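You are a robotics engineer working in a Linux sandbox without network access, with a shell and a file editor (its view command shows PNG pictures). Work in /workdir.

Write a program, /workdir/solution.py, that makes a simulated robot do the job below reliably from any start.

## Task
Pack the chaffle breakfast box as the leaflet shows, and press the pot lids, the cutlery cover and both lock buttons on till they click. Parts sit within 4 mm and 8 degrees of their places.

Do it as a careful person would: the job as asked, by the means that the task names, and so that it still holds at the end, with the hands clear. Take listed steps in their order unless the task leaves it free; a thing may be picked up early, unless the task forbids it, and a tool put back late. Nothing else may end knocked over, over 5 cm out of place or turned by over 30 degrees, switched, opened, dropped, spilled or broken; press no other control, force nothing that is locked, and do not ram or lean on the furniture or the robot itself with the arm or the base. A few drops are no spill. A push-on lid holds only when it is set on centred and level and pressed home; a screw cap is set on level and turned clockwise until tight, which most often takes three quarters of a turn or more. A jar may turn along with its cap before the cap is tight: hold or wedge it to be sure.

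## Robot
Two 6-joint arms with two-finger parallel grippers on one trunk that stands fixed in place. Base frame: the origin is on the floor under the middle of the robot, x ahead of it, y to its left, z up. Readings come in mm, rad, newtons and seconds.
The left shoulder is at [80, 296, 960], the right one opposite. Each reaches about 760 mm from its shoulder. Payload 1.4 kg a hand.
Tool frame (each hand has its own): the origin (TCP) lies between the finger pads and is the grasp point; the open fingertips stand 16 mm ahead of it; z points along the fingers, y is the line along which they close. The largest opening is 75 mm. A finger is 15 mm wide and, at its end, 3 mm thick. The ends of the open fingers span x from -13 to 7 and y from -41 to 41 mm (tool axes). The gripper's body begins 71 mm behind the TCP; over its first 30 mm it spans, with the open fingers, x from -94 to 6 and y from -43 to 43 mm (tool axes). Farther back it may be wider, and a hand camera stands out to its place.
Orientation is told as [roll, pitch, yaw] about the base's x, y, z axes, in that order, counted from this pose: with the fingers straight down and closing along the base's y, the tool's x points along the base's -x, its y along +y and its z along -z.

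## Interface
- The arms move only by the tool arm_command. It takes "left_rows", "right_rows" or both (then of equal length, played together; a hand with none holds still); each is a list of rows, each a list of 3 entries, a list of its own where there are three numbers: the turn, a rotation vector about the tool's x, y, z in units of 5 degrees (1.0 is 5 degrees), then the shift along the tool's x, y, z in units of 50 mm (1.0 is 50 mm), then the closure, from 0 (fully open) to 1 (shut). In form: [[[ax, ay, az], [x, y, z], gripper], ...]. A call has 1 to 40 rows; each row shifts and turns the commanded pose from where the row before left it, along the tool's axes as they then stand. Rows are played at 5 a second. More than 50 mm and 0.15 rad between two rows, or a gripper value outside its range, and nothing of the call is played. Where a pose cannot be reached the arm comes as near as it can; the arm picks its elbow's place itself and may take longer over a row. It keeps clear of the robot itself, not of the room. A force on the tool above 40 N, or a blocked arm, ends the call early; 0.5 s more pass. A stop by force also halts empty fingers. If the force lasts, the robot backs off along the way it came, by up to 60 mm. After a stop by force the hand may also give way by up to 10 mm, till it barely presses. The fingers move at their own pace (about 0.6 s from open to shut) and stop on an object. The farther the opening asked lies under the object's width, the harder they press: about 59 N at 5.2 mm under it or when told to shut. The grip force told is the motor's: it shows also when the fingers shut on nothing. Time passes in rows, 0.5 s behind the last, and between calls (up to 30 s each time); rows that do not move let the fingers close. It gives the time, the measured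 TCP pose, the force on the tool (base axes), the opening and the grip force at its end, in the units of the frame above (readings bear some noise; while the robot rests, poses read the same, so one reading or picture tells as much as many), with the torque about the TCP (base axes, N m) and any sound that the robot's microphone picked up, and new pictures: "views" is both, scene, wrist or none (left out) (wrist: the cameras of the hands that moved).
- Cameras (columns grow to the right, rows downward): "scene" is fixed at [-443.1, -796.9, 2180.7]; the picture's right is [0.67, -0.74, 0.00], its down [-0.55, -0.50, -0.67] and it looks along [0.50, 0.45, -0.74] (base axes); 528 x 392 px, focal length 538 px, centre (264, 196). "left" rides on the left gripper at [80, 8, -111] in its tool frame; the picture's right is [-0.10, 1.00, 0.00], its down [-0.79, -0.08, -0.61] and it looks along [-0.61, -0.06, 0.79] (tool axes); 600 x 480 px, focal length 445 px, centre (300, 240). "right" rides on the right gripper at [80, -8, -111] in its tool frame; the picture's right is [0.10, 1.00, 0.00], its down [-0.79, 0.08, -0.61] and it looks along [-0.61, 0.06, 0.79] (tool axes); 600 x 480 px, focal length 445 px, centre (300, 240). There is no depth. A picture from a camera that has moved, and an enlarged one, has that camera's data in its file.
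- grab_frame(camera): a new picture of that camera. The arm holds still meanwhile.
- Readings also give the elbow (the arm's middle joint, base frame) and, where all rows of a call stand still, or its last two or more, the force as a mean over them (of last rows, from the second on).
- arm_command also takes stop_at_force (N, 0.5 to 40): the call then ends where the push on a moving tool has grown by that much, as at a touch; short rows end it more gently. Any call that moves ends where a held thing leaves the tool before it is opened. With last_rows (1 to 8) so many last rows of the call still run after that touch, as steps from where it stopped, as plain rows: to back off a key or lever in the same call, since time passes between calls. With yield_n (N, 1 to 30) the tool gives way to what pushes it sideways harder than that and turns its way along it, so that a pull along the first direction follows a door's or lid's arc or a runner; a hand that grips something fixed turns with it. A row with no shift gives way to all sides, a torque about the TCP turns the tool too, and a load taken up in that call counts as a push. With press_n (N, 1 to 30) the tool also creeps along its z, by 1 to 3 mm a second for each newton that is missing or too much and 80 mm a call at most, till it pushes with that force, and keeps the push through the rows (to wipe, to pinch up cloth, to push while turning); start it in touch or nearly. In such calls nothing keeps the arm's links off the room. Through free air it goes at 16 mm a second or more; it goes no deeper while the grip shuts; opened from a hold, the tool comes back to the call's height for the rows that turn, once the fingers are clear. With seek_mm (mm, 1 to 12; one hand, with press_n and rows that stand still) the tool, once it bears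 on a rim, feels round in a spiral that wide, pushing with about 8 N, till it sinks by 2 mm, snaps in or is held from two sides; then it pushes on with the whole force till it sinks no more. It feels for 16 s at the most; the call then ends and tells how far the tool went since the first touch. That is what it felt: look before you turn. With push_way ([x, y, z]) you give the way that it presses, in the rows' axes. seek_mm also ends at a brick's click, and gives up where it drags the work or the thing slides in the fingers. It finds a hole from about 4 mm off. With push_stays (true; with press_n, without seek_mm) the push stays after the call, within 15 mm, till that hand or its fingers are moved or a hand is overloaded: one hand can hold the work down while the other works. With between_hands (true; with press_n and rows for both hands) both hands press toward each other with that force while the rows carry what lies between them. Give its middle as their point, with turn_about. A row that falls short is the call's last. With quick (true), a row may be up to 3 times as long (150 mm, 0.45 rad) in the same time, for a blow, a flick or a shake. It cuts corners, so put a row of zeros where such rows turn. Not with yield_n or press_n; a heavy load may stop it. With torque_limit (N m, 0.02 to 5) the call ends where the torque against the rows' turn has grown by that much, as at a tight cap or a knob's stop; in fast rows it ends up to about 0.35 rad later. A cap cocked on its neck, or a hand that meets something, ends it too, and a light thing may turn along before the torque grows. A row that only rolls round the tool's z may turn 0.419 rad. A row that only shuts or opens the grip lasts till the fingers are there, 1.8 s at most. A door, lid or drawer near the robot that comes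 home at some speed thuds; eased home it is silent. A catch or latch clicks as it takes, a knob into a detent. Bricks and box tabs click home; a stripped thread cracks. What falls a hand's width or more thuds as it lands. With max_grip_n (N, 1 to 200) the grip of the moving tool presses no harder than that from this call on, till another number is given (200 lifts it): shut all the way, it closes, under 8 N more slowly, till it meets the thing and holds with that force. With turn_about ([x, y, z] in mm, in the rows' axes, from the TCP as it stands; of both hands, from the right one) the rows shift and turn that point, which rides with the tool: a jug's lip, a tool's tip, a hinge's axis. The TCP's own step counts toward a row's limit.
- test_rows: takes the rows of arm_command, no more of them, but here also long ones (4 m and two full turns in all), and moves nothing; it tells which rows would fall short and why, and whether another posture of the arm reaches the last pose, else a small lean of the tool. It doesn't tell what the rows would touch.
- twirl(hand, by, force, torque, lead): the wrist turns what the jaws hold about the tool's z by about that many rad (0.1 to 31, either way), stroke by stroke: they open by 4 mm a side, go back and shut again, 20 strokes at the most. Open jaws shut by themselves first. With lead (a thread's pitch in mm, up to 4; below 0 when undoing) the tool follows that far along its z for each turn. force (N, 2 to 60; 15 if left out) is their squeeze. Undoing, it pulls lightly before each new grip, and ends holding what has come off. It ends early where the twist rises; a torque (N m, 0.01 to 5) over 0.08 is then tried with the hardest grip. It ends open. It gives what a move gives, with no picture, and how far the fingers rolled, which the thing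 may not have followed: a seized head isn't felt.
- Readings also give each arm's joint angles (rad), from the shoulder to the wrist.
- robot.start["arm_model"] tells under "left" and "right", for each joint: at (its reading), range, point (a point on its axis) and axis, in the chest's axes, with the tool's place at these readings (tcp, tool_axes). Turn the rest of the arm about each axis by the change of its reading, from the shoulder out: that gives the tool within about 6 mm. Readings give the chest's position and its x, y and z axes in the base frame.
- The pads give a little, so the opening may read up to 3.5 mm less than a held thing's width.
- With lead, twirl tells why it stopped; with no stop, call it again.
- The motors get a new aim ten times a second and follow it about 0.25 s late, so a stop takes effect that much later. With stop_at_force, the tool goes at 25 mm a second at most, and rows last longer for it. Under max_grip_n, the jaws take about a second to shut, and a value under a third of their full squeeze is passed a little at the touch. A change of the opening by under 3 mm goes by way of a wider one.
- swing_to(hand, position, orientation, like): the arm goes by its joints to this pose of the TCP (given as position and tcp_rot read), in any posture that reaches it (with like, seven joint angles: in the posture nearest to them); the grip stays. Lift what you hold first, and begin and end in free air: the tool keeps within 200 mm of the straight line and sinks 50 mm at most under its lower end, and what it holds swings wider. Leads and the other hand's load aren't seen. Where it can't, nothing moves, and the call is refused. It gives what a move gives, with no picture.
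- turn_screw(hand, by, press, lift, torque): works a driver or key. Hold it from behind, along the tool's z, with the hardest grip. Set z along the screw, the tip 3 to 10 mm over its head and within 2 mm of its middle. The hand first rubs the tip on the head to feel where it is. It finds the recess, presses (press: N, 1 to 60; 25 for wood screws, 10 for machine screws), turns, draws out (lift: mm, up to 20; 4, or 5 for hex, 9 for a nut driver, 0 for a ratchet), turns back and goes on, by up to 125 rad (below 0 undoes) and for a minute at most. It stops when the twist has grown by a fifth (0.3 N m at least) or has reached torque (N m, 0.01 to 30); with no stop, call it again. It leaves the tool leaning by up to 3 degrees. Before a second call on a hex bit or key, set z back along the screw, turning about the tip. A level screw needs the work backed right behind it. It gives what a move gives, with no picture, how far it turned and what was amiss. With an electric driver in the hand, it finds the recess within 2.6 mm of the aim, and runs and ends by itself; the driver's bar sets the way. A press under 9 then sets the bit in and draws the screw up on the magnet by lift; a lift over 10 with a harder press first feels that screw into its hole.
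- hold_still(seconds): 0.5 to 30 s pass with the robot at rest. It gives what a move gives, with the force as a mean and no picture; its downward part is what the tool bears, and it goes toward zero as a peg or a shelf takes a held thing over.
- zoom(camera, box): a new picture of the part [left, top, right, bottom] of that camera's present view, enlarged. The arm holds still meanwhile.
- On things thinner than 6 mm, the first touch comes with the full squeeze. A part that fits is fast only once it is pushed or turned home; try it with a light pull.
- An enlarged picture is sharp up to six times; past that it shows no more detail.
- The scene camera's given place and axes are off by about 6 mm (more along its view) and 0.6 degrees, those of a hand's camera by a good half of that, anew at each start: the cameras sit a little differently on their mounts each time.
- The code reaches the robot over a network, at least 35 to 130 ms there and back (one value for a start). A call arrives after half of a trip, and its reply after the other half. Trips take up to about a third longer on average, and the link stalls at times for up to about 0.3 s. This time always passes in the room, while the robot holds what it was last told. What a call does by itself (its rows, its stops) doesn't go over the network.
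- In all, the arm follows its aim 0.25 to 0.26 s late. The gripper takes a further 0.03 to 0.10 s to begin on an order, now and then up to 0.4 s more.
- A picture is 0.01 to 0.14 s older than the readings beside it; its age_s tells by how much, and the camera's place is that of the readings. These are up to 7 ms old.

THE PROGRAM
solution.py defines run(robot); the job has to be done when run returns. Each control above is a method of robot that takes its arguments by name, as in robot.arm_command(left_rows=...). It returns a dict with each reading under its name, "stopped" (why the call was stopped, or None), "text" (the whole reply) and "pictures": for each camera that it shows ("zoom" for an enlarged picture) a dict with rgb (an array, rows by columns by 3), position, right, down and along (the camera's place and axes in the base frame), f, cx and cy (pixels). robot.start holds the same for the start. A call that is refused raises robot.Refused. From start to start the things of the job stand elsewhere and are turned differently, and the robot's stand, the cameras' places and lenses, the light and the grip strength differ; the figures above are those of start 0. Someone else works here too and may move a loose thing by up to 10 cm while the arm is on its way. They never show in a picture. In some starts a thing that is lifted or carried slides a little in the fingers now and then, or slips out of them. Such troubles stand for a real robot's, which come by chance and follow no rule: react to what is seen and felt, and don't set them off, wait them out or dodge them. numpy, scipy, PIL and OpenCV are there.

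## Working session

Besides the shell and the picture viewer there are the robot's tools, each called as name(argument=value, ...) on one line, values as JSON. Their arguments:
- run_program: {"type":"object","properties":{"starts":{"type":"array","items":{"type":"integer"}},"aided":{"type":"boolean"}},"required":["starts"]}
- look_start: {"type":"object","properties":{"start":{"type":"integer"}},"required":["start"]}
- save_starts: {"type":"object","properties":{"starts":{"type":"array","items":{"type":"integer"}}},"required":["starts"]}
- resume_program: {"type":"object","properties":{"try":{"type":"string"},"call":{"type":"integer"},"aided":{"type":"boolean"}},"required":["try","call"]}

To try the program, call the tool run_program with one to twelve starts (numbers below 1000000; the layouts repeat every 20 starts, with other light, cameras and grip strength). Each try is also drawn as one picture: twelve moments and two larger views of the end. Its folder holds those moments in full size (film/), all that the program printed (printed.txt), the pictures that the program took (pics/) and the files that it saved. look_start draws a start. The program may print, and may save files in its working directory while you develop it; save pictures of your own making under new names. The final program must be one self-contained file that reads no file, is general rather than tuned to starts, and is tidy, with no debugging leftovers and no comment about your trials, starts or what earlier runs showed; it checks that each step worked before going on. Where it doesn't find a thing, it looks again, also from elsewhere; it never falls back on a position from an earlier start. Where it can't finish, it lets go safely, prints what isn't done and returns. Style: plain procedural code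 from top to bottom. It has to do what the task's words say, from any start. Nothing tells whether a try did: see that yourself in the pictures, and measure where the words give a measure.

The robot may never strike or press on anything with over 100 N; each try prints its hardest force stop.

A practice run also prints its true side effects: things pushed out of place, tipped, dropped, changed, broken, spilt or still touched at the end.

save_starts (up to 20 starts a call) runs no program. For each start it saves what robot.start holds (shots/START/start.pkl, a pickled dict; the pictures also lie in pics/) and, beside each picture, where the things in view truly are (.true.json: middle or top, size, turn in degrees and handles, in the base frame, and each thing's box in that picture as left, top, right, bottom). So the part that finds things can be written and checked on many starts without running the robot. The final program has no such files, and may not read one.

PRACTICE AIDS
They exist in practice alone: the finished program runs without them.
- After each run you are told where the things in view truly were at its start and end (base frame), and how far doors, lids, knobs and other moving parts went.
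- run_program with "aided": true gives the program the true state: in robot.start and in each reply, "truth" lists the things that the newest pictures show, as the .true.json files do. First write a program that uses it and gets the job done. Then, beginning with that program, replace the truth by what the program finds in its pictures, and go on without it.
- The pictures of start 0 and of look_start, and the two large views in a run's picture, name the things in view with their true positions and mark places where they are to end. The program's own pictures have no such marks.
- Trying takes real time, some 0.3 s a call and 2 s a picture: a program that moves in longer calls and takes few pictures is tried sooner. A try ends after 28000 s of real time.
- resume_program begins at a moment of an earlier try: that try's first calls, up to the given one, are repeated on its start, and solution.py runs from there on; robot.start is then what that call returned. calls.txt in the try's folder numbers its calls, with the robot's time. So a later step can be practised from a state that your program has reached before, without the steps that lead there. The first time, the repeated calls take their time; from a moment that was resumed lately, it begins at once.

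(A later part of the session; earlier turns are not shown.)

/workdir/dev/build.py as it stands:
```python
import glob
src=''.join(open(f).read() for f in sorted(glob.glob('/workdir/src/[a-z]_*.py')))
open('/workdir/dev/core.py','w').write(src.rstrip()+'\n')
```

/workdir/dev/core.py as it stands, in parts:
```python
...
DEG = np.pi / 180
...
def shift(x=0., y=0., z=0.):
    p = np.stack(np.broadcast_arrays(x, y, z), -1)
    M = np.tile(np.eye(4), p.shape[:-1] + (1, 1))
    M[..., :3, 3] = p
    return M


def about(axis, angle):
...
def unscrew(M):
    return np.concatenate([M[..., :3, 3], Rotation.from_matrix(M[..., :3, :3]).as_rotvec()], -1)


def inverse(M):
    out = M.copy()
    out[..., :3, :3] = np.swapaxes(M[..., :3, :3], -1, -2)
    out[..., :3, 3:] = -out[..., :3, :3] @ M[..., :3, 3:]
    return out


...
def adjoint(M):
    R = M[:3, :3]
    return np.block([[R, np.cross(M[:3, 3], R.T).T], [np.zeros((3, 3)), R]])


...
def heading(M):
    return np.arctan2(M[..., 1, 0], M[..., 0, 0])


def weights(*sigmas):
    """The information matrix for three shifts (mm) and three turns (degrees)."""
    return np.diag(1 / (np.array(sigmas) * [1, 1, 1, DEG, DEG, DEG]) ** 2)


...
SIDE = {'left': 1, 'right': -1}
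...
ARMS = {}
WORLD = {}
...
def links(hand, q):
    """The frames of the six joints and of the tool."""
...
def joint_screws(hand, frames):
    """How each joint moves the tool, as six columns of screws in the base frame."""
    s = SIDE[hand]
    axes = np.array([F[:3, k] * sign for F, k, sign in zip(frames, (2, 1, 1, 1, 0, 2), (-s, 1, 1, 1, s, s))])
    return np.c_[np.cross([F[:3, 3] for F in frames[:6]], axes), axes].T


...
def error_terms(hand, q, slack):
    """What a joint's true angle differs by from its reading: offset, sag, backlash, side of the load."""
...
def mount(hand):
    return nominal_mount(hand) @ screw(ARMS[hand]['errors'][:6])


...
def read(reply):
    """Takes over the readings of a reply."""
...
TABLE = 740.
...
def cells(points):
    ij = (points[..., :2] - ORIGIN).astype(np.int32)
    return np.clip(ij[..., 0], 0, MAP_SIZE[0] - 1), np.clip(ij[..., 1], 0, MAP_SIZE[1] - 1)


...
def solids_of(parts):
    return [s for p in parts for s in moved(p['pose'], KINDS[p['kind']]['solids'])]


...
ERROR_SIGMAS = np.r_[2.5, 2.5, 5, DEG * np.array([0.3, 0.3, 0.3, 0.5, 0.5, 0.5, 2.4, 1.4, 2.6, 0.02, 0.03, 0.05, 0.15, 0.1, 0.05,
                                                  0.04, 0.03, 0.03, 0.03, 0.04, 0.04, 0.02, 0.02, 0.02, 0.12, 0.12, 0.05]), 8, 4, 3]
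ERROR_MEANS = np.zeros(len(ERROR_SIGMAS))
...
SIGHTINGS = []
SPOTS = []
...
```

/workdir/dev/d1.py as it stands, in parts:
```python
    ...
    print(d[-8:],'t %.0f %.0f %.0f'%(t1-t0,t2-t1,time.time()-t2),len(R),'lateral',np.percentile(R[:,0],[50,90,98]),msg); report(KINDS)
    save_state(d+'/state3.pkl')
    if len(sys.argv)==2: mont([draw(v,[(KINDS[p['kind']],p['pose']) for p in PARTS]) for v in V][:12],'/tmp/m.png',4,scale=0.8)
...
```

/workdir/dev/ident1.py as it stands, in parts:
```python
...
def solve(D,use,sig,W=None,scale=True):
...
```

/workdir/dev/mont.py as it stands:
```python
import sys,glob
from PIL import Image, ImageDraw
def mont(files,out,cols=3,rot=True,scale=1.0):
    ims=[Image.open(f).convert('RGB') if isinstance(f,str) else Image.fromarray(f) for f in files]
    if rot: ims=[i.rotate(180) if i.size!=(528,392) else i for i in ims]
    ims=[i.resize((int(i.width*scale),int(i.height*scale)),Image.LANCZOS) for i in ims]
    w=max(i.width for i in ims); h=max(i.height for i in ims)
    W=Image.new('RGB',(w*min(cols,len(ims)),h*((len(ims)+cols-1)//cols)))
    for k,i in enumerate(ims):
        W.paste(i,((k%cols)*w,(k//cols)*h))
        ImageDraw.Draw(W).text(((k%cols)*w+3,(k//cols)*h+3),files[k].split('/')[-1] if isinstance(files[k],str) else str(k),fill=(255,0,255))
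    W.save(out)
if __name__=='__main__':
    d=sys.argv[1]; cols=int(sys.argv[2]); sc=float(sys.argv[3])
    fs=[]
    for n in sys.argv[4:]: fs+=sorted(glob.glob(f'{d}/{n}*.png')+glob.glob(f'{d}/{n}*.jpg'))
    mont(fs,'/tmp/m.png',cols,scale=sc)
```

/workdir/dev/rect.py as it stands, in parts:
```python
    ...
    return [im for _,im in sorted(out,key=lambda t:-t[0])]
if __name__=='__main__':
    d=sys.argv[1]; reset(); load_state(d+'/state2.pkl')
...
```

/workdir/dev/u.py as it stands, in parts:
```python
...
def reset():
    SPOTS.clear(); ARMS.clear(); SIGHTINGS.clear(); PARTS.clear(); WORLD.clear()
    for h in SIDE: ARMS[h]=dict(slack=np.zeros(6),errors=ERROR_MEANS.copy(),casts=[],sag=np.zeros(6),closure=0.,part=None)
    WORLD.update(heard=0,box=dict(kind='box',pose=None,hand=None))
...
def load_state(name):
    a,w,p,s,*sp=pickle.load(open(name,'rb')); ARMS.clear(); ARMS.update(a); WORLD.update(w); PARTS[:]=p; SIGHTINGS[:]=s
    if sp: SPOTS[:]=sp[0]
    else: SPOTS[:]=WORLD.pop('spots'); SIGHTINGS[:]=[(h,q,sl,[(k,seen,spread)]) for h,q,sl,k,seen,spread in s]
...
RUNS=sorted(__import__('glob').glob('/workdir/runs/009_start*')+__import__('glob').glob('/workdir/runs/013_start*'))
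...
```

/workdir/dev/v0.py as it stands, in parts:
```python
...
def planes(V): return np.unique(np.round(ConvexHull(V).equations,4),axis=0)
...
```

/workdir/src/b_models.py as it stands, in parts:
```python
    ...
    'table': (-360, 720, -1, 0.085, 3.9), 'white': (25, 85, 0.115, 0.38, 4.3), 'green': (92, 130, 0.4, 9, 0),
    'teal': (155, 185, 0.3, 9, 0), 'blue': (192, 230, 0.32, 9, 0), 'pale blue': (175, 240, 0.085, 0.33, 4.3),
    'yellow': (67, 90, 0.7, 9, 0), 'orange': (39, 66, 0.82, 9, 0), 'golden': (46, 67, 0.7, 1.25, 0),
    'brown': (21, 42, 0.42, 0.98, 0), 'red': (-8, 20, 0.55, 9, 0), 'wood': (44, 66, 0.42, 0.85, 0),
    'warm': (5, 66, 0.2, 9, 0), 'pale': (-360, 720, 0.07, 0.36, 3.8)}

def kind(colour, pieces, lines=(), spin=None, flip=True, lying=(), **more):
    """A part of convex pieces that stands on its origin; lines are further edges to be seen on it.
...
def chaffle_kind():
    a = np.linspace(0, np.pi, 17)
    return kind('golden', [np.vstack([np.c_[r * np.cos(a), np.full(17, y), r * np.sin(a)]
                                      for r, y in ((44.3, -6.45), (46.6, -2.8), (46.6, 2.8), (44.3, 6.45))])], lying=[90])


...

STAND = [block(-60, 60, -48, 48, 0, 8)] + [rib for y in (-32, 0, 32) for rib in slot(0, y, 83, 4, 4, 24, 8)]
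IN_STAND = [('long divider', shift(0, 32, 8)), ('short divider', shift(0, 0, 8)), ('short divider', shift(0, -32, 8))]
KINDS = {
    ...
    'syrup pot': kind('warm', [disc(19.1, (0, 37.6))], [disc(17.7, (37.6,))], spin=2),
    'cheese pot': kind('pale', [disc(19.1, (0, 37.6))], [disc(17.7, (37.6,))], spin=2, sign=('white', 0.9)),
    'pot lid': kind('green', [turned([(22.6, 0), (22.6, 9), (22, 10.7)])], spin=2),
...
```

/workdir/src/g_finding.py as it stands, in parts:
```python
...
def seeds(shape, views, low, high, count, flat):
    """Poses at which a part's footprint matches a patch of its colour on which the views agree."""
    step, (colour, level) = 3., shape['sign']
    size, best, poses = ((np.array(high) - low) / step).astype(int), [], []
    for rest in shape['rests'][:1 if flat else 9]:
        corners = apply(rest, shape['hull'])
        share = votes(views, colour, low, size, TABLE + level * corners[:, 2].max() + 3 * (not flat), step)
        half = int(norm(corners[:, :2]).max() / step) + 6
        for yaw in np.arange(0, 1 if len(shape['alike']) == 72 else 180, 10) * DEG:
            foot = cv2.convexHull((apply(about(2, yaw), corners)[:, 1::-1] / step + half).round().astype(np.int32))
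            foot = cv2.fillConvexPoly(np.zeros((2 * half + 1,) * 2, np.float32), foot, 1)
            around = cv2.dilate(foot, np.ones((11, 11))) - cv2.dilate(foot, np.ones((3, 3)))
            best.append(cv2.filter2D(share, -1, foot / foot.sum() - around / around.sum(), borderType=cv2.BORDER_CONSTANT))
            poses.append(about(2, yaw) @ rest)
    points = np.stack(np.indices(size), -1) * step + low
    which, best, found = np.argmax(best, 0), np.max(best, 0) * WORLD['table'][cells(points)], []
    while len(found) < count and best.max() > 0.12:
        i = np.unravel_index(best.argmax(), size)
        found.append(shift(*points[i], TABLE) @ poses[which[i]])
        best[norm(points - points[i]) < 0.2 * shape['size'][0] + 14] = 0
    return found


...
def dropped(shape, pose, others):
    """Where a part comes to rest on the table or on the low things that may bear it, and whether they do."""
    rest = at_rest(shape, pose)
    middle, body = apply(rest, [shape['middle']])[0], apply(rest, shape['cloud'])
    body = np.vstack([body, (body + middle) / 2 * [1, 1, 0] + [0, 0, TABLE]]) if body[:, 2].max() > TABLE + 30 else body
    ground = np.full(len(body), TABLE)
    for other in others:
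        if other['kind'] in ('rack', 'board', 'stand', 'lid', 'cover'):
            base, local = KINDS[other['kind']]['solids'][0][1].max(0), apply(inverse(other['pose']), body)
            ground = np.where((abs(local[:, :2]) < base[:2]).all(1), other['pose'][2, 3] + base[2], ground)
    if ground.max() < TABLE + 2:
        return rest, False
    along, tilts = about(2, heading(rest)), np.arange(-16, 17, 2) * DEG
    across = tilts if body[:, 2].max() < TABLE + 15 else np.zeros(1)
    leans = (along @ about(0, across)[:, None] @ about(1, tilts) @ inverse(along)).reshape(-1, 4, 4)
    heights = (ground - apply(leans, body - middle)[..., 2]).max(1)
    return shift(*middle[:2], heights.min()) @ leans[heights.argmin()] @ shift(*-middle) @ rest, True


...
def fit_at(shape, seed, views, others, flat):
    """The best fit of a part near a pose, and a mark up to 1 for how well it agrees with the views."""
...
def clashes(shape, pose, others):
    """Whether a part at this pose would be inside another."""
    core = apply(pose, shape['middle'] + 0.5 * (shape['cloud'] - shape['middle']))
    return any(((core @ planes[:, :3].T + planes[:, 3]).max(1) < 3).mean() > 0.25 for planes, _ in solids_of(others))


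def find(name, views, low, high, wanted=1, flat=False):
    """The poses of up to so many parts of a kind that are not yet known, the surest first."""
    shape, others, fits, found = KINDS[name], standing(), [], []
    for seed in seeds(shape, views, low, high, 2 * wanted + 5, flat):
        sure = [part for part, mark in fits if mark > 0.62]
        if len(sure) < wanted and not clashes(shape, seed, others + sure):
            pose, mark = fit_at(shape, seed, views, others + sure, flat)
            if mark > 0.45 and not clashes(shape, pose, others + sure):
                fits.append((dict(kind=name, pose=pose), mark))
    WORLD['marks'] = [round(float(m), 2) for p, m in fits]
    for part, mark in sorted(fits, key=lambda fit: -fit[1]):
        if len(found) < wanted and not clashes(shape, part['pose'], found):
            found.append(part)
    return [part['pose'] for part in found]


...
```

View /tmp/m.png

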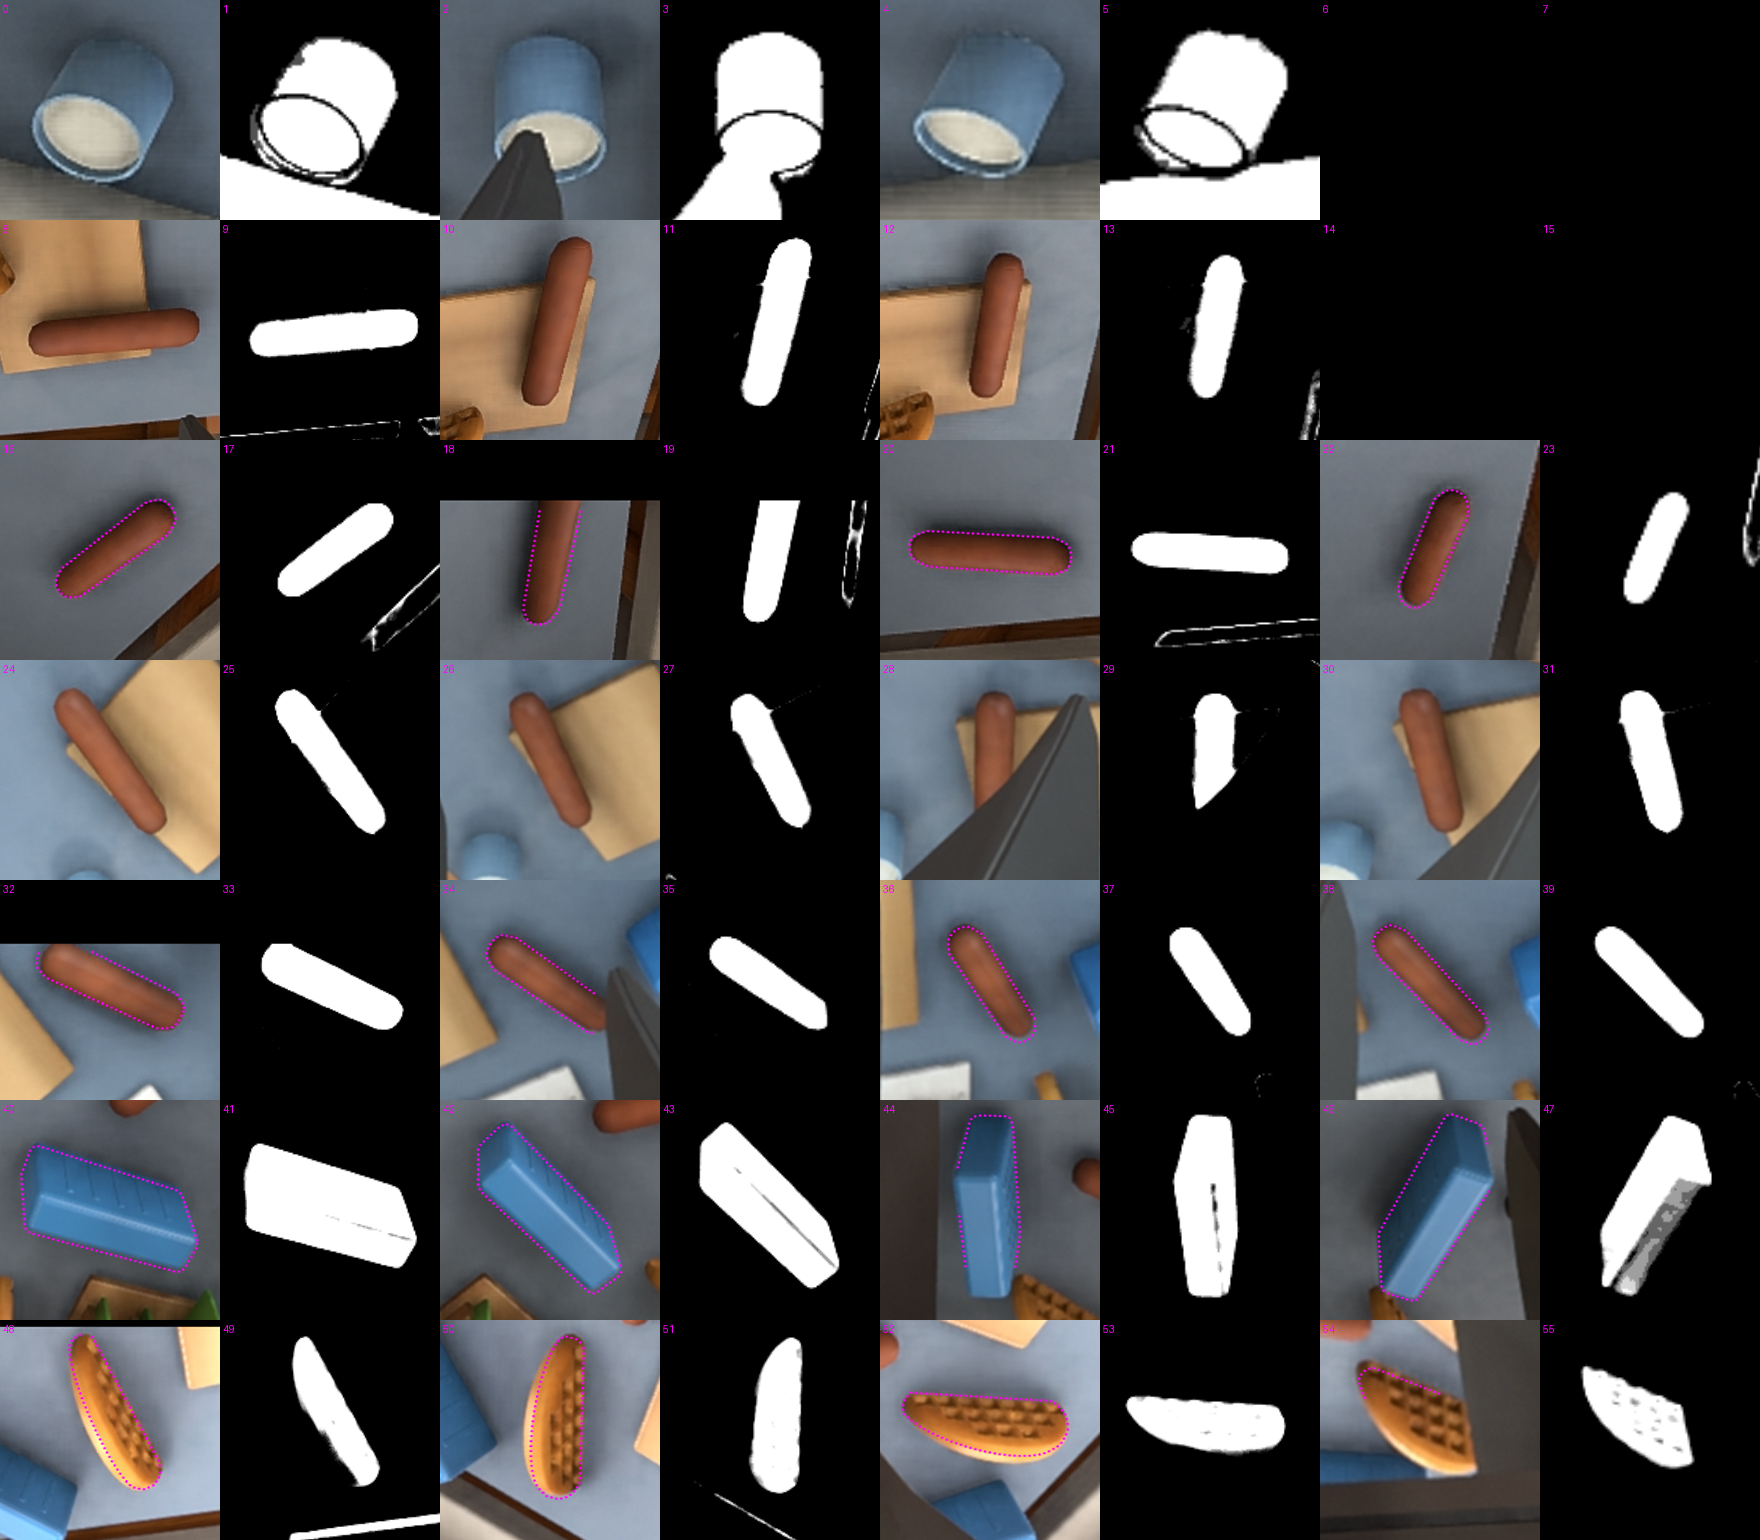

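```bash
cd /workdir && python3 - <<'EOF'
s=open('src/b_models.py').read()
s=s.replace("sign=('white', 0.9)","sign=('white', 0.85)").replace("'blue': (192, 230, 0.32, 9, 0)","'blue': (192, 230, 0.22, 9, 0)").replace("'golden': (46, 67, 0.7, 1.25, 0)","'golden': (46, 69, 0.66, 1.3, 0)").replace("'warm': (5, 66, 0.2, 9, 0)","'warm': (5, 75, 0.25, 9, 0)")
s=s.replace("""    return kind('golden', [np.vstack([np.c_[r * np.cos(a), np.full(17, y), r * np.sin(a)]
                                      for r, y in ((44.3, -6.45), (46.6, -2.8), (46.6, 2.8), (44.3, 6.45))])], lying=[90])
""","""    body = np.vstack([np.c_[r * np.cos(a), np.full(17, y), r * np.sin(a)] for r, y in ((44.1, -6.4), (46.4, -2.8), (46.4, 2.8), (44.1, 6.4))])
    return kind('golden', [body], lying=[90], outlines=[(body, 'warm')])
""")
s=s.replace("STAND = [","BEARERS = ('rack', 'board', 'stand', 'lid', 'cover')\nSTAND = [")
open('src/b_models.py','w').write(s)
s=open('src/g_finding.py').read()
s=s.replace("if other['kind'] in ('rack', 'board', 'stand', 'lid', 'cover'):","if other['kind'] in BEARERS:")
s=s.replace("not clashes(shape, seed, others + sure)","not clashes(shape, shift(z=9 * (not flat)) @ seed, others + sure)")
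s=s.replace("mark > 0.45 and","mark > 0.4 and")
s=s.replace("""    return any(((core @ planes[:, :3].T + planes[:, 3]).max(1) < 3).mean() > 0.25 for planes, _ in solids_of(others))""","""    return any(((core @ planes[:, :3].T + planes[:, 3]).max(1) < 1.5).mean() > 0.3 for planes, _ in solids_of(others))""")
open('src/g_finding.py','w').write(s)
EOF
cd dev && python3 build.py; (python3 d1.py 0 5 3 9 17 1 > /tmp/a.txt 2>&1 & python3 d1.py 2 4 6 7 8 10 > /tmp/b.txt 2>&1; wait); cat /tmp/a.txt /tmp/b.txt | sed 's/divider.*cheese/cheese/; s/syrup.*chaffle\[0/chaffle[0/' | cut -c1-380
```

```text
Traceback (most recent call last):
  File "/workdir/dev/d1.py", line 1, in <module>
    from u import *
  File "/workdir/dev/u.py", line 2, in <module>
    import core
  File "/workdir/dev/core.py", line 252, in <module>
    'box': box_kind(), 'rack': rack_kind(), 'stand': kind('wood', STAND),
                                                     ~~~~^^^^^^^^^^^^^^^
  File "/workdir/dev/core.py", line 159, in kind
    hull = np.vstack(pieces)
ValueError: setting an array element with a sequence. The requested array has an inhomogeneous shape after 1 dimensions. The detected shape was (2,) + inhomogeneous part.
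Traceback (most recent call last):
  File "/workdir/dev/d1.py", line 1, in <module>
    from u import *
  File "/workdir/dev/u.py", line 2, in <module>
    import core
  File "/workdir/dev/core.py", line 252, in <module>
    'box': box_kind(), 'rack': rack_kind(), 'stand': kind('wood', STAND),
                                                     ~~~~^^^^^^^^^^^^^^^
  File "/workdir/dev/core.py", line 159, in kind
    hull = np.vstack(pieces)
ValueError: setting an array element with a sequence. The requested array has an inhomogeneous shape after 1 dimensions. The detected shape was (2,) + inhomogeneous part.
```

```bash
cd /workdir && python3 - <<'EOF'
s=open('src/b_models.py').read()
s=s.replace("IN_BEARERS = ('rack', 'board', 'stand', 'lid', 'cover')\nSTAND = [","IN_STAND = [")
open('src/b_models.py','w').write(s)
EOF
cd dev && python3 build.py; (python3 d1.py 0 5 3 9 17 1 > /tmp/a.txt 2>&1 & python3 d1.py 2 4 6 7 8 10 > /tmp/b.txt 2>&1; wait); cat /tmp/a.txt /tmp/b.txt | sed 's/divider.*cheese/cheese/; s/syrup.*chaffle\[0/chaffle[0/' | cut -c1-380 | head -40
```

```text
_start17 t 8 2 3 71 lateral [0.75 2.33 4.03]  cheese [0.45] chaffle[0.78, 0.77, 0.71, 0.69] sausage[0.79, 0.83]
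    chaffle[ 3.7 -0.1 -0.1] chaffle[ 3.4  0.5 -0. ]
9_start3 t 7 2 3 62 lateral [0.63 1.26 1.73]  cheese [0.53] chaffle[0.82, 0.54, 0.71, 0.48, 0.8, 0.42, 0.74] sausage[0.84, 0.84]
    
9_start9 t 10 3 4 67 lateral [0.9  1.57 1.75]  cheese [0.57] chaffle[0.47, 0.76, 0.77, 0.44, 0.75, 0.57, 0.63] sausage[0.84, 0.79]
    lid[-1.   3.1 -0.2] spoon[ 1.3  3.1 -0.6] chaffle[-2.9 -2.5 -0. ] sausage[-2.3  0.6  3.4]
3_start0 t 7 2 2 70 lateral [1.05 2.11 2.38]  cheese [0.59] chaffle[0.78, 0.83, 0.81, 0.75] sausage[0.81, 0.82]
    
3_start1 t 7 2 3 65 lateral [0.8  1.57 2.  ]  cheese [0.56] chaffle[0.6, 0.67, 0.75, 0.55, 0.71, 0.72] sausage[0.76, 0.79]
    pot lid[ 2.2 -2.4 -0.4] chaffle[-1.7 -2.7  4.8]
3_start5 t 7 2 3 74 lateral [1.06 2.07 2.72]  cheese [0.65] chaffle[0.82, 0.52, 0.77, 0.56, 0.82, 0.79] sausage[0.73, 0.83]
    
error per 100mm [[-0.03 -0.15  0.64]
 [ 0.27 -0.21  0.42]] [1.23 1.04 0.64]
_start10 t 7 2 2 74 lateral [0.77 1.34 2.46]  cheese [0.6] chaffle[0.69, 0.75, 0.77, 0.44, 0.79] sausage[0.78, 0.71]
    chaffle[-0.9 -1.6  2.7]
3_start2 t 9 3 3 70 lateral [0.78 1.56 1.92]  cheese [0.68] chaffle[0.59, 0.82, 0.76, 0.8, 0.82] sausage[0.82, 0.89]
    
3_start4 t 10 3 2 73 lateral [0.89 1.83 2.71]  cheese [0.6] chaffle[0.8, 0.68, 0.76, 0.41, 0.79] sausage[0.82, 0.79]
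    ice pac[ 4.5 -1.7 -0.4] chaffle[1.6 1.7 4.3] chaffle[ 3.4 -0.8  0. ] chaffle[ 5.5 -2.1 -0.1]
3_start6 t 11 2 3 63 lateral [0.94 1.82 2.45]  cheese [0.59] chaffle[0.58, 0.75, 0.73, 0.53, 0.75, 0.49] sausage[0.67, 0.72]
    short d[3.3 0.2 0.2] chaffle[-16.2   1.4  16.6]
3_start7 t 8 2 2 71 lateral [0.7  1.37 1.65]  cheese [0.63] chaffle[0.64, 0.84, 0.54, 0.81, 0.79] sausage[0.85, 0.9]
    chaffle[-16.6  -9.   22. ] sausage[-0.2 -3.   2.3]
3_start8 t 6 2 2 79 lateral [0.51 1.17 1.65]  cheese [0.6, 0.41, 0.4, 0.43] chaffle[0.59, 0.77, 0.81, 0.64, 0.84] sausage[0.89, 0.73]
    
error per 100mm [[-0.04  0.1   0.2 ]
 [ 0.05 -0.29  0.18]] [1.18 1.15 0.83]
```

```bash
cd /workdir && python3 - <<'EOF'
s=open('src/g_finding.py').read()
s=s.replace("""        found.append(shift(*points[i], TABLE) @ poses[which[i]])
""","""        found.append(shift(*points[i], TABLE) @ np.array(poses)[which[:, i[0], i[1]]])
""").replace("""    which, best, found = np.argmax(best, 0), np.max(best, 0) * WORLD['table'][cells(points)], []
""","""    which = np.reshape(best, (len(rests), -1, *size)).argmax(1) + np.arange(0, len(best), len(best) // len(rests))[:, None, None]
    best, found = np.max(best, 0) * WORLD['table'][cells(points)], []
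""").replace("""    size, best, poses = ((np.array(high) - low) / step).astype(int), [], []
    for rest in shape['rests'][:1 if flat else 9]:
""","""    size, rests, best, poses = ((np.array(high) - low) / step).astype(int), shape['rests'][:1 if flat else None], [], []
    for rest in rests:
""").replace('''"""Poses at which a part's footprint matches a patch of its colour on which the views agree."""''','''"""For each patch of a part's colour on which the views agree, the poses at which its footprints match it."""''')
s=s.replace("""not clashes(shape, shift(z=9 * (not flat)) @ seed, others + sure):
            pose, mark = fit_at(shape, seed, views, others + sure, flat)
""","""not clashes(shape, shift(z=9 * (not flat)) @ seed[0], others + sure):
            pose, mark = max((fit_at(shape, pose, views, others + sure, flat) for pose in seed), key=lambda fit: fit[1])
""")
open('src/g_finding.py','w').write(s)
EOF
cd dev && python3 build.py; (python3 d1.py 6 7 8 > /tmp/a.txt 2>&1 & ) ; cat > em.py <<'EOF'
from u import *
from scipy.linalg import block_diag
names=[f'G{j+1}{a}' for j in range(6) for a in('x','y','z','rx','ry','rz')]+['m'+a for a in('x','y','z','rx','ry','rz')]+[f'{t}{j+1}' for t in('sag','back','load','scale','sin2','cos2') for j in range(6)]+['focal','dist']
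U=np.r_[np.tile([1,1,1,DEG,DEG,DEG],7),np.full(36,DEG),.01,.01]; n=len(U)
D=[]
for d in RUNS:
    reset(); load_state(d+'/state3.pkl'); rows=[]; ns=len(SPOTS); p0=[]
    for h in SIDE:
        e=ARMS[h]['errors']; s=SIDE[h]; p=np.zeros(n); p[:3]=e[30:]; p[[5,10,16,22,27,35]]=e[6:12]*[-s,1,1,1,s,s]; p[36:42]=e[:6]; p[42:60]=e[12:30]; p0.append(p)
    for hand,q,slack,things in SIGHTINGS:
        T=error_terms(hand,q,slack); qq=q+T@ARMS[hand]['errors'][6:30]; F=links(hand,qq); C=F[6]@mount(hand); sc=joint_screws(hand,F); s=SIDE[hand]
        rot=[about(2,-s*qq[0]),about(1,qq[1]),about(1,qq[2]-np.pi/2),about(1,qq[3]-np.pi/2),about(0,s*(qq[4]-np.pi/2)),about(2,s*qq[5])]
        mid=np.array([0,.3,1.5,1.2,1.57,0])
        A=np.hstack([adjoint(F[k]@inverse(rot[k])) for k in range(6)]+[adjoint(C),sc@T[:,6:],sc*(q-mid),sc*np.sin(2*q),sc*np.cos(2*q)])
        L=np.vstack([adjoint(inverse(SPOTS[k])) for k,_,_ in things]); J=np.zeros((len(L),2*n+6*ns)); f=list(SIDE).index(hand)*n
        J[:,f:f+n-2]=-L@A; M=[]
        for i,(k,seen,sp) in enumerate(things):
            J[6*i:6*i+6,2*n+6*k:2*n+6*k+6]=np.eye(6); M.append(unscrew(inverse(SPOTS[k])@C@seen)); X=seen[:3,3]; r2=(X[0]**2+X[1]**2)/X[2]**2
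            J[6*i:6*i+3,f+n-2]=-seen[:3,:3].T@[0,0,X[2]]; J[6*i:6*i+3,f+n-1]=-seen[:3,:3].T@[0,0,X[2]*r2]
        rows.append((J,np.array(M),[t[2] for t in things],L@sc))
    g0=np.concatenate([unscrew(inverse(S)@shift(*S[:2,3],TABLE)@about(2,heading(S))) for S in SPOTS])
    D.append((d,rows,np.concatenate(p0),g0))
def fit(d,sig,mean,jn,sf=1):
    _,rows,p0,g0=d; ns=len(g0)//6; w=np.r_[np.tile(sig,2)**-2,np.tile(np.diag(weights(300,300,.3,.05,.05,90)),ns)]; c=np.r_[np.tile(mean,2)-p0,g0]; x=np.zeros(len(w))
    for it in range(3):
        H=np.diag(w); g=w*c; Vs=[]
        for J,M,S,Ls in rows:
            r=M-(J@x).reshape(-1,6); l=Ls*jn
            V=block_diag(*[s*sf*(1+ri@np.linalg.solve(s*sf+li@li.T,ri)/20) for s,ri,li in zip(S,r,l.reshape(-1,6,6))])+l@l.T; WJ=np.linalg.solve(V,J); H+=J.T@WJ; g+=WJ.T@M.ravel(); Vs.append(V)
        x=np.linalg.solve(H,g)
    ev=(w*(x-c)**2).sum()+np.linalg.slogdet(H/np.sqrt(np.outer(w,w)))[1]; E=[]
    for (J,M,S,Ls),V in zip(rows,Vs):
        r=M.ravel()-J@x; a=np.linalg.solve(V,r); ev+=r@a+np.linalg.slogdet(V)[1]; l=Ls*jn
        E.append(np.r_[jn*(l.T@a),np.diag(l.T@np.linalg.solve(V,l))])
    return (p0+x[:2*n]).reshape(2,n),np.diag(np.linalg.inv(H))[:2*n].reshape(2,n),ev,np.array(E)
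if __name__=='__main__':
  sig=np.r_[np.tile([1.5,1.5,1.5,.2,.2,.2],6),3,3,5,.4,.4,.4,ERROR_SIGMAS[12:30]/DEG,np.full(6,.2),np.full(12,.05),.4,.4]*U
  sig[:3]=8,4,3
  for i in(22,27,35): sig[i]=2*DEG
  mean=np.zeros(n); mean[42:60]=ERROR_MEANS[12:30]; jn=np.full(6,.05*DEG)
  for it in range(16):
    R=[fit(d,sig,mean,jn,.6) for d in D]; P=np.vstack([r[0] for r in R]); V=np.vstack([r[1] for r in R]); E=np.vstack([r[3] for r in R])
    gam=np.maximum((1-V/sig**2).sum(0),1e-3); sig=np.clip(np.sqrt((((P-mean)**2).sum(0)+1e-12*U**2)/gam),1e-3*U,20*U)
    jn=np.sqrt((E[:,:6]**2).sum(0)/E[:,6:].sum(0)*1.15)
    if it%5==0: print(it,sum(r[2] for r in R),jn/DEG)
  np.set_printoptions(precision=3)
  for i in range(n):
    if gam[i]>1.5: print(names[i],'sig %.3f gam %.1f meanL %.3f meanR %.3f'%(sig[i]/U[i],gam[i],P[::2,i].mean()/U[i],P[1::2,i].mean()/U[i]), np.percentile(P[:,i]/U[i],[0,25,75,100]))
EOF
sleep 45; cat /tmp/a.txt | sed 's/divider.*cheese/cheese/; s/syrup.*chaffle\[0/chaffle[0/'; time python3 em.py
```

```text
0 -10046.533732097178 [0.04 0.03 0.02 0.03 0.03 0.03]
5 -10790.350221225333 [0.04 0.01 0.   0.01 0.02 0.01]
10 -10815.174270067015 [0.05 0.   0.   0.   0.01 0.  ]
15 -10824.46394043379 [0.05 0.   0.   0.   0.01 0.  ]
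G1x sig 10.032 gam 11.6 meanL -2.087 meanR 0.964 [-12.713  -6.808   6.116  11.607]
G1y sig 2.203 gam 11.0 meanL -1.029 meanR 1.026 [-2.777 -1.06   1.053  2.754]
G1z sig 3.418 gam 17.0 meanL -2.072 meanR -2.988 [-5.182 -3.348 -1.726  0.43 ]
G1rx sig 0.246 gam 22.0 meanL 0.181 meanR -0.178 [-0.45  -0.17   0.184  0.497]
G1ry sig 0.743 gam 23.4 meanL -0.710 meanR -0.647 [-1.531 -0.736 -0.514 -0.205]
G1rz sig 0.322 gam 7.8 meanL -0.102 meanR 0.081 [-0.371 -0.128  0.131  0.333]
G2z sig 1.709 gam 4.3 meanL -0.518 meanR -0.747 [-1.295 -0.837 -0.431  0.107]
G2rx sig 0.033 gam 2.3 meanL 0.007 meanR 0.005 [-0.008  0.     0.008  0.029]
G2ry sig 0.313 gam 12.9 meanL 0.169 meanR 0.166 [-0.057  0.024  0.248  0.552]
G2rz sig 0.233 gam 4.5 meanL -0.043 meanR 0.066 [-0.191 -0.052  0.076  0.226]
G3x sig 0.836 gam 6.2 meanL 0.006 meanR 0.316 [-0.937  0.024  0.329  1.162]
G3z sig 0.536 gam 12.0 meanL -0.015 meanR 0.015 [-0.89  -0.209  0.231  0.662]
G3rx sig 0.017 gam 2.5 meanL -0.002 meanR -0.002 [-0.014 -0.006  0.001  0.009]
G3ry sig 0.143 gam 3.4 meanL 0.033 meanR -0.007 [-0.07  -0.019  0.04   0.196]
G3rz sig 0.050 gam 7.9 meanL 0.020 meanR -0.011 [-0.059 -0.011  0.028  0.066]
G4ry sig 2.328 gam 23.9 meanL 0.595 meanR 1.454 [-3.534 -0.12   2.03   5.542]
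G4rz sig 0.029 gam 4.7 meanL -0.001 meanR 0.007 [-0.019 -0.005  0.013  0.028]
G5x sig 0.556 gam 5.4 meanL -0.124 meanR -0.292 [-0.483 -0.342 -0.044  0.024]
G5rx sig 1.072 gam 23.7 meanL 0.335 meanR -0.515 [-2.465 -0.722  0.353  2.286]
G5rz sig 0.035 gam 4.9 meanL 0.001 meanR 0.003 [-0.025 -0.007  0.011  0.036]
G6x sig 0.556 gam 5.4 meanL -0.124 meanR -0.292 [-0.483 -0.342 -0.044  0.024]
G6y sig 0.557 gam 10.3 meanL 0.120 meanR -0.349 [-0.8   -0.42   0.11   0.604]
G6ry sig 0.078 gam 8.4 meanL -0.038 meanR 0.003 [-0.136 -0.045  0.01   0.059]
G6rz sig 2.525 gam 23.9 meanL -0.562 meanR 0.420 [-3.993 -1.984  1.669  5.08 ]
mx sig 2.229 gam 22.9 meanL -0.476 meanR -0.331 [-3.976 -2.387  1.122  3.332]
my sig 2.522 gam 22.6 meanL 0.929 meanR 0.780 [-4.046 -0.114  2.578  4.963]
mz sig 4.078 gam 23.1 meanL 0.972 meanR -1.344 [-8.959 -2.174  3.284  6.772]
mrx sig 0.366 gam 23.4 meanL -0.317 meanR -0.316 [-0.722 -0.414 -0.193 -0.049]
mry sig 0.115 gam 6.1 meanL -0.006 meanR -0.011 [-0.151 -0.038  0.035  0.086]
mrz sig 0.267 gam 16.8 meanL 0.003 meanR -0.036 [-0.512 -0.178  0.209  0.314]
sag2 sig 0.035 gam 22.0 meanL 0.034 meanR 0.029 [0.016 0.022 0.035 0.069]
sag3 sig 0.049 gam 12.0 meanL 0.027 meanR -0.000 [-0.044 -0.008  0.029  0.102]
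sag4 sig 0.130 gam 14.4 meanL 0.236 meanR 0.243 [0.141 0.214 0.277 0.314]
back1 sig 0.035 gam 17.8 meanL -0.086 meanR -0.093 [-0.152 -0.102 -0.073 -0.033]
back2 sig 0.009 gam 4.4 meanL -0.002 meanR -0.001 [-0.01  -0.004  0.001  0.004]
back3 sig 0.015 gam 13.0 meanL 0.006 meanR 0.008 [-0.007  0.001  0.013  0.029]
back4 sig 0.021 gam 14.7 meanL -0.007 meanR -0.001 [-0.035 -0.013  0.009  0.03 ]
back5 sig 0.024 gam 12.7 meanL -0.041 meanR -0.041 [-0.07  -0.051 -0.034 -0.012]
load4 sig 0.073 gam 14.6 meanL 0.022 meanR 0.047 [-0.057  0.005  0.062  0.121]
load5 sig 0.036 gam 9.9 meanL 0.085 meanR 0.090 [0.036 0.071 0.103 0.123]
scale5 sig 0.060 gam 4.1 meanL -0.021 meanR -0.013 [-0.052 -0.027 -0.008  0.025]
scale6 sig 0.016 gam 4.3 meanL -0.005 meanR -0.004 [-0.017 -0.008 -0.001  0.005]
sin21 sig 0.046 gam 9.6 meanL 0.006 meanR 0.018 [-0.046  0.003  0.031  0.063]
sin23 sig 0.014 gam 2.2 meanL -0.002 meanR 0.001 [-0.007 -0.004  0.002  0.01 ]
sin24 sig 0.095 gam 15.9 meanL 0.021 meanR 0.053 [-0.067 -0.012  0.1    0.149]
sin26 sig 0.016 gam 2.4 meanL -0.000 meanR 0.002 [-0.016 -0.002  0.004  0.011]
cos21 sig 0.035 gam 7.9 meanL -0.009 meanR -0.002 [-0.037 -0.023  0.003  0.036]
cos23 sig 0.054 gam 16.6 meanL 0.017 meanR 0.010 [-0.028 -0.015  0.033  0.172]
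cos25 sig 0.040 gam 6.0 meanL 0.013 meanR 0.000 [-0.018 -0.006  0.011  0.058]
focal sig 0.102 gam 2.9 meanL -0.010 meanR 0.014 [-0.073 -0.026  0.023  0.069]
real	0m19.132s
user	0m18.285s
sys	0m0.451s
```

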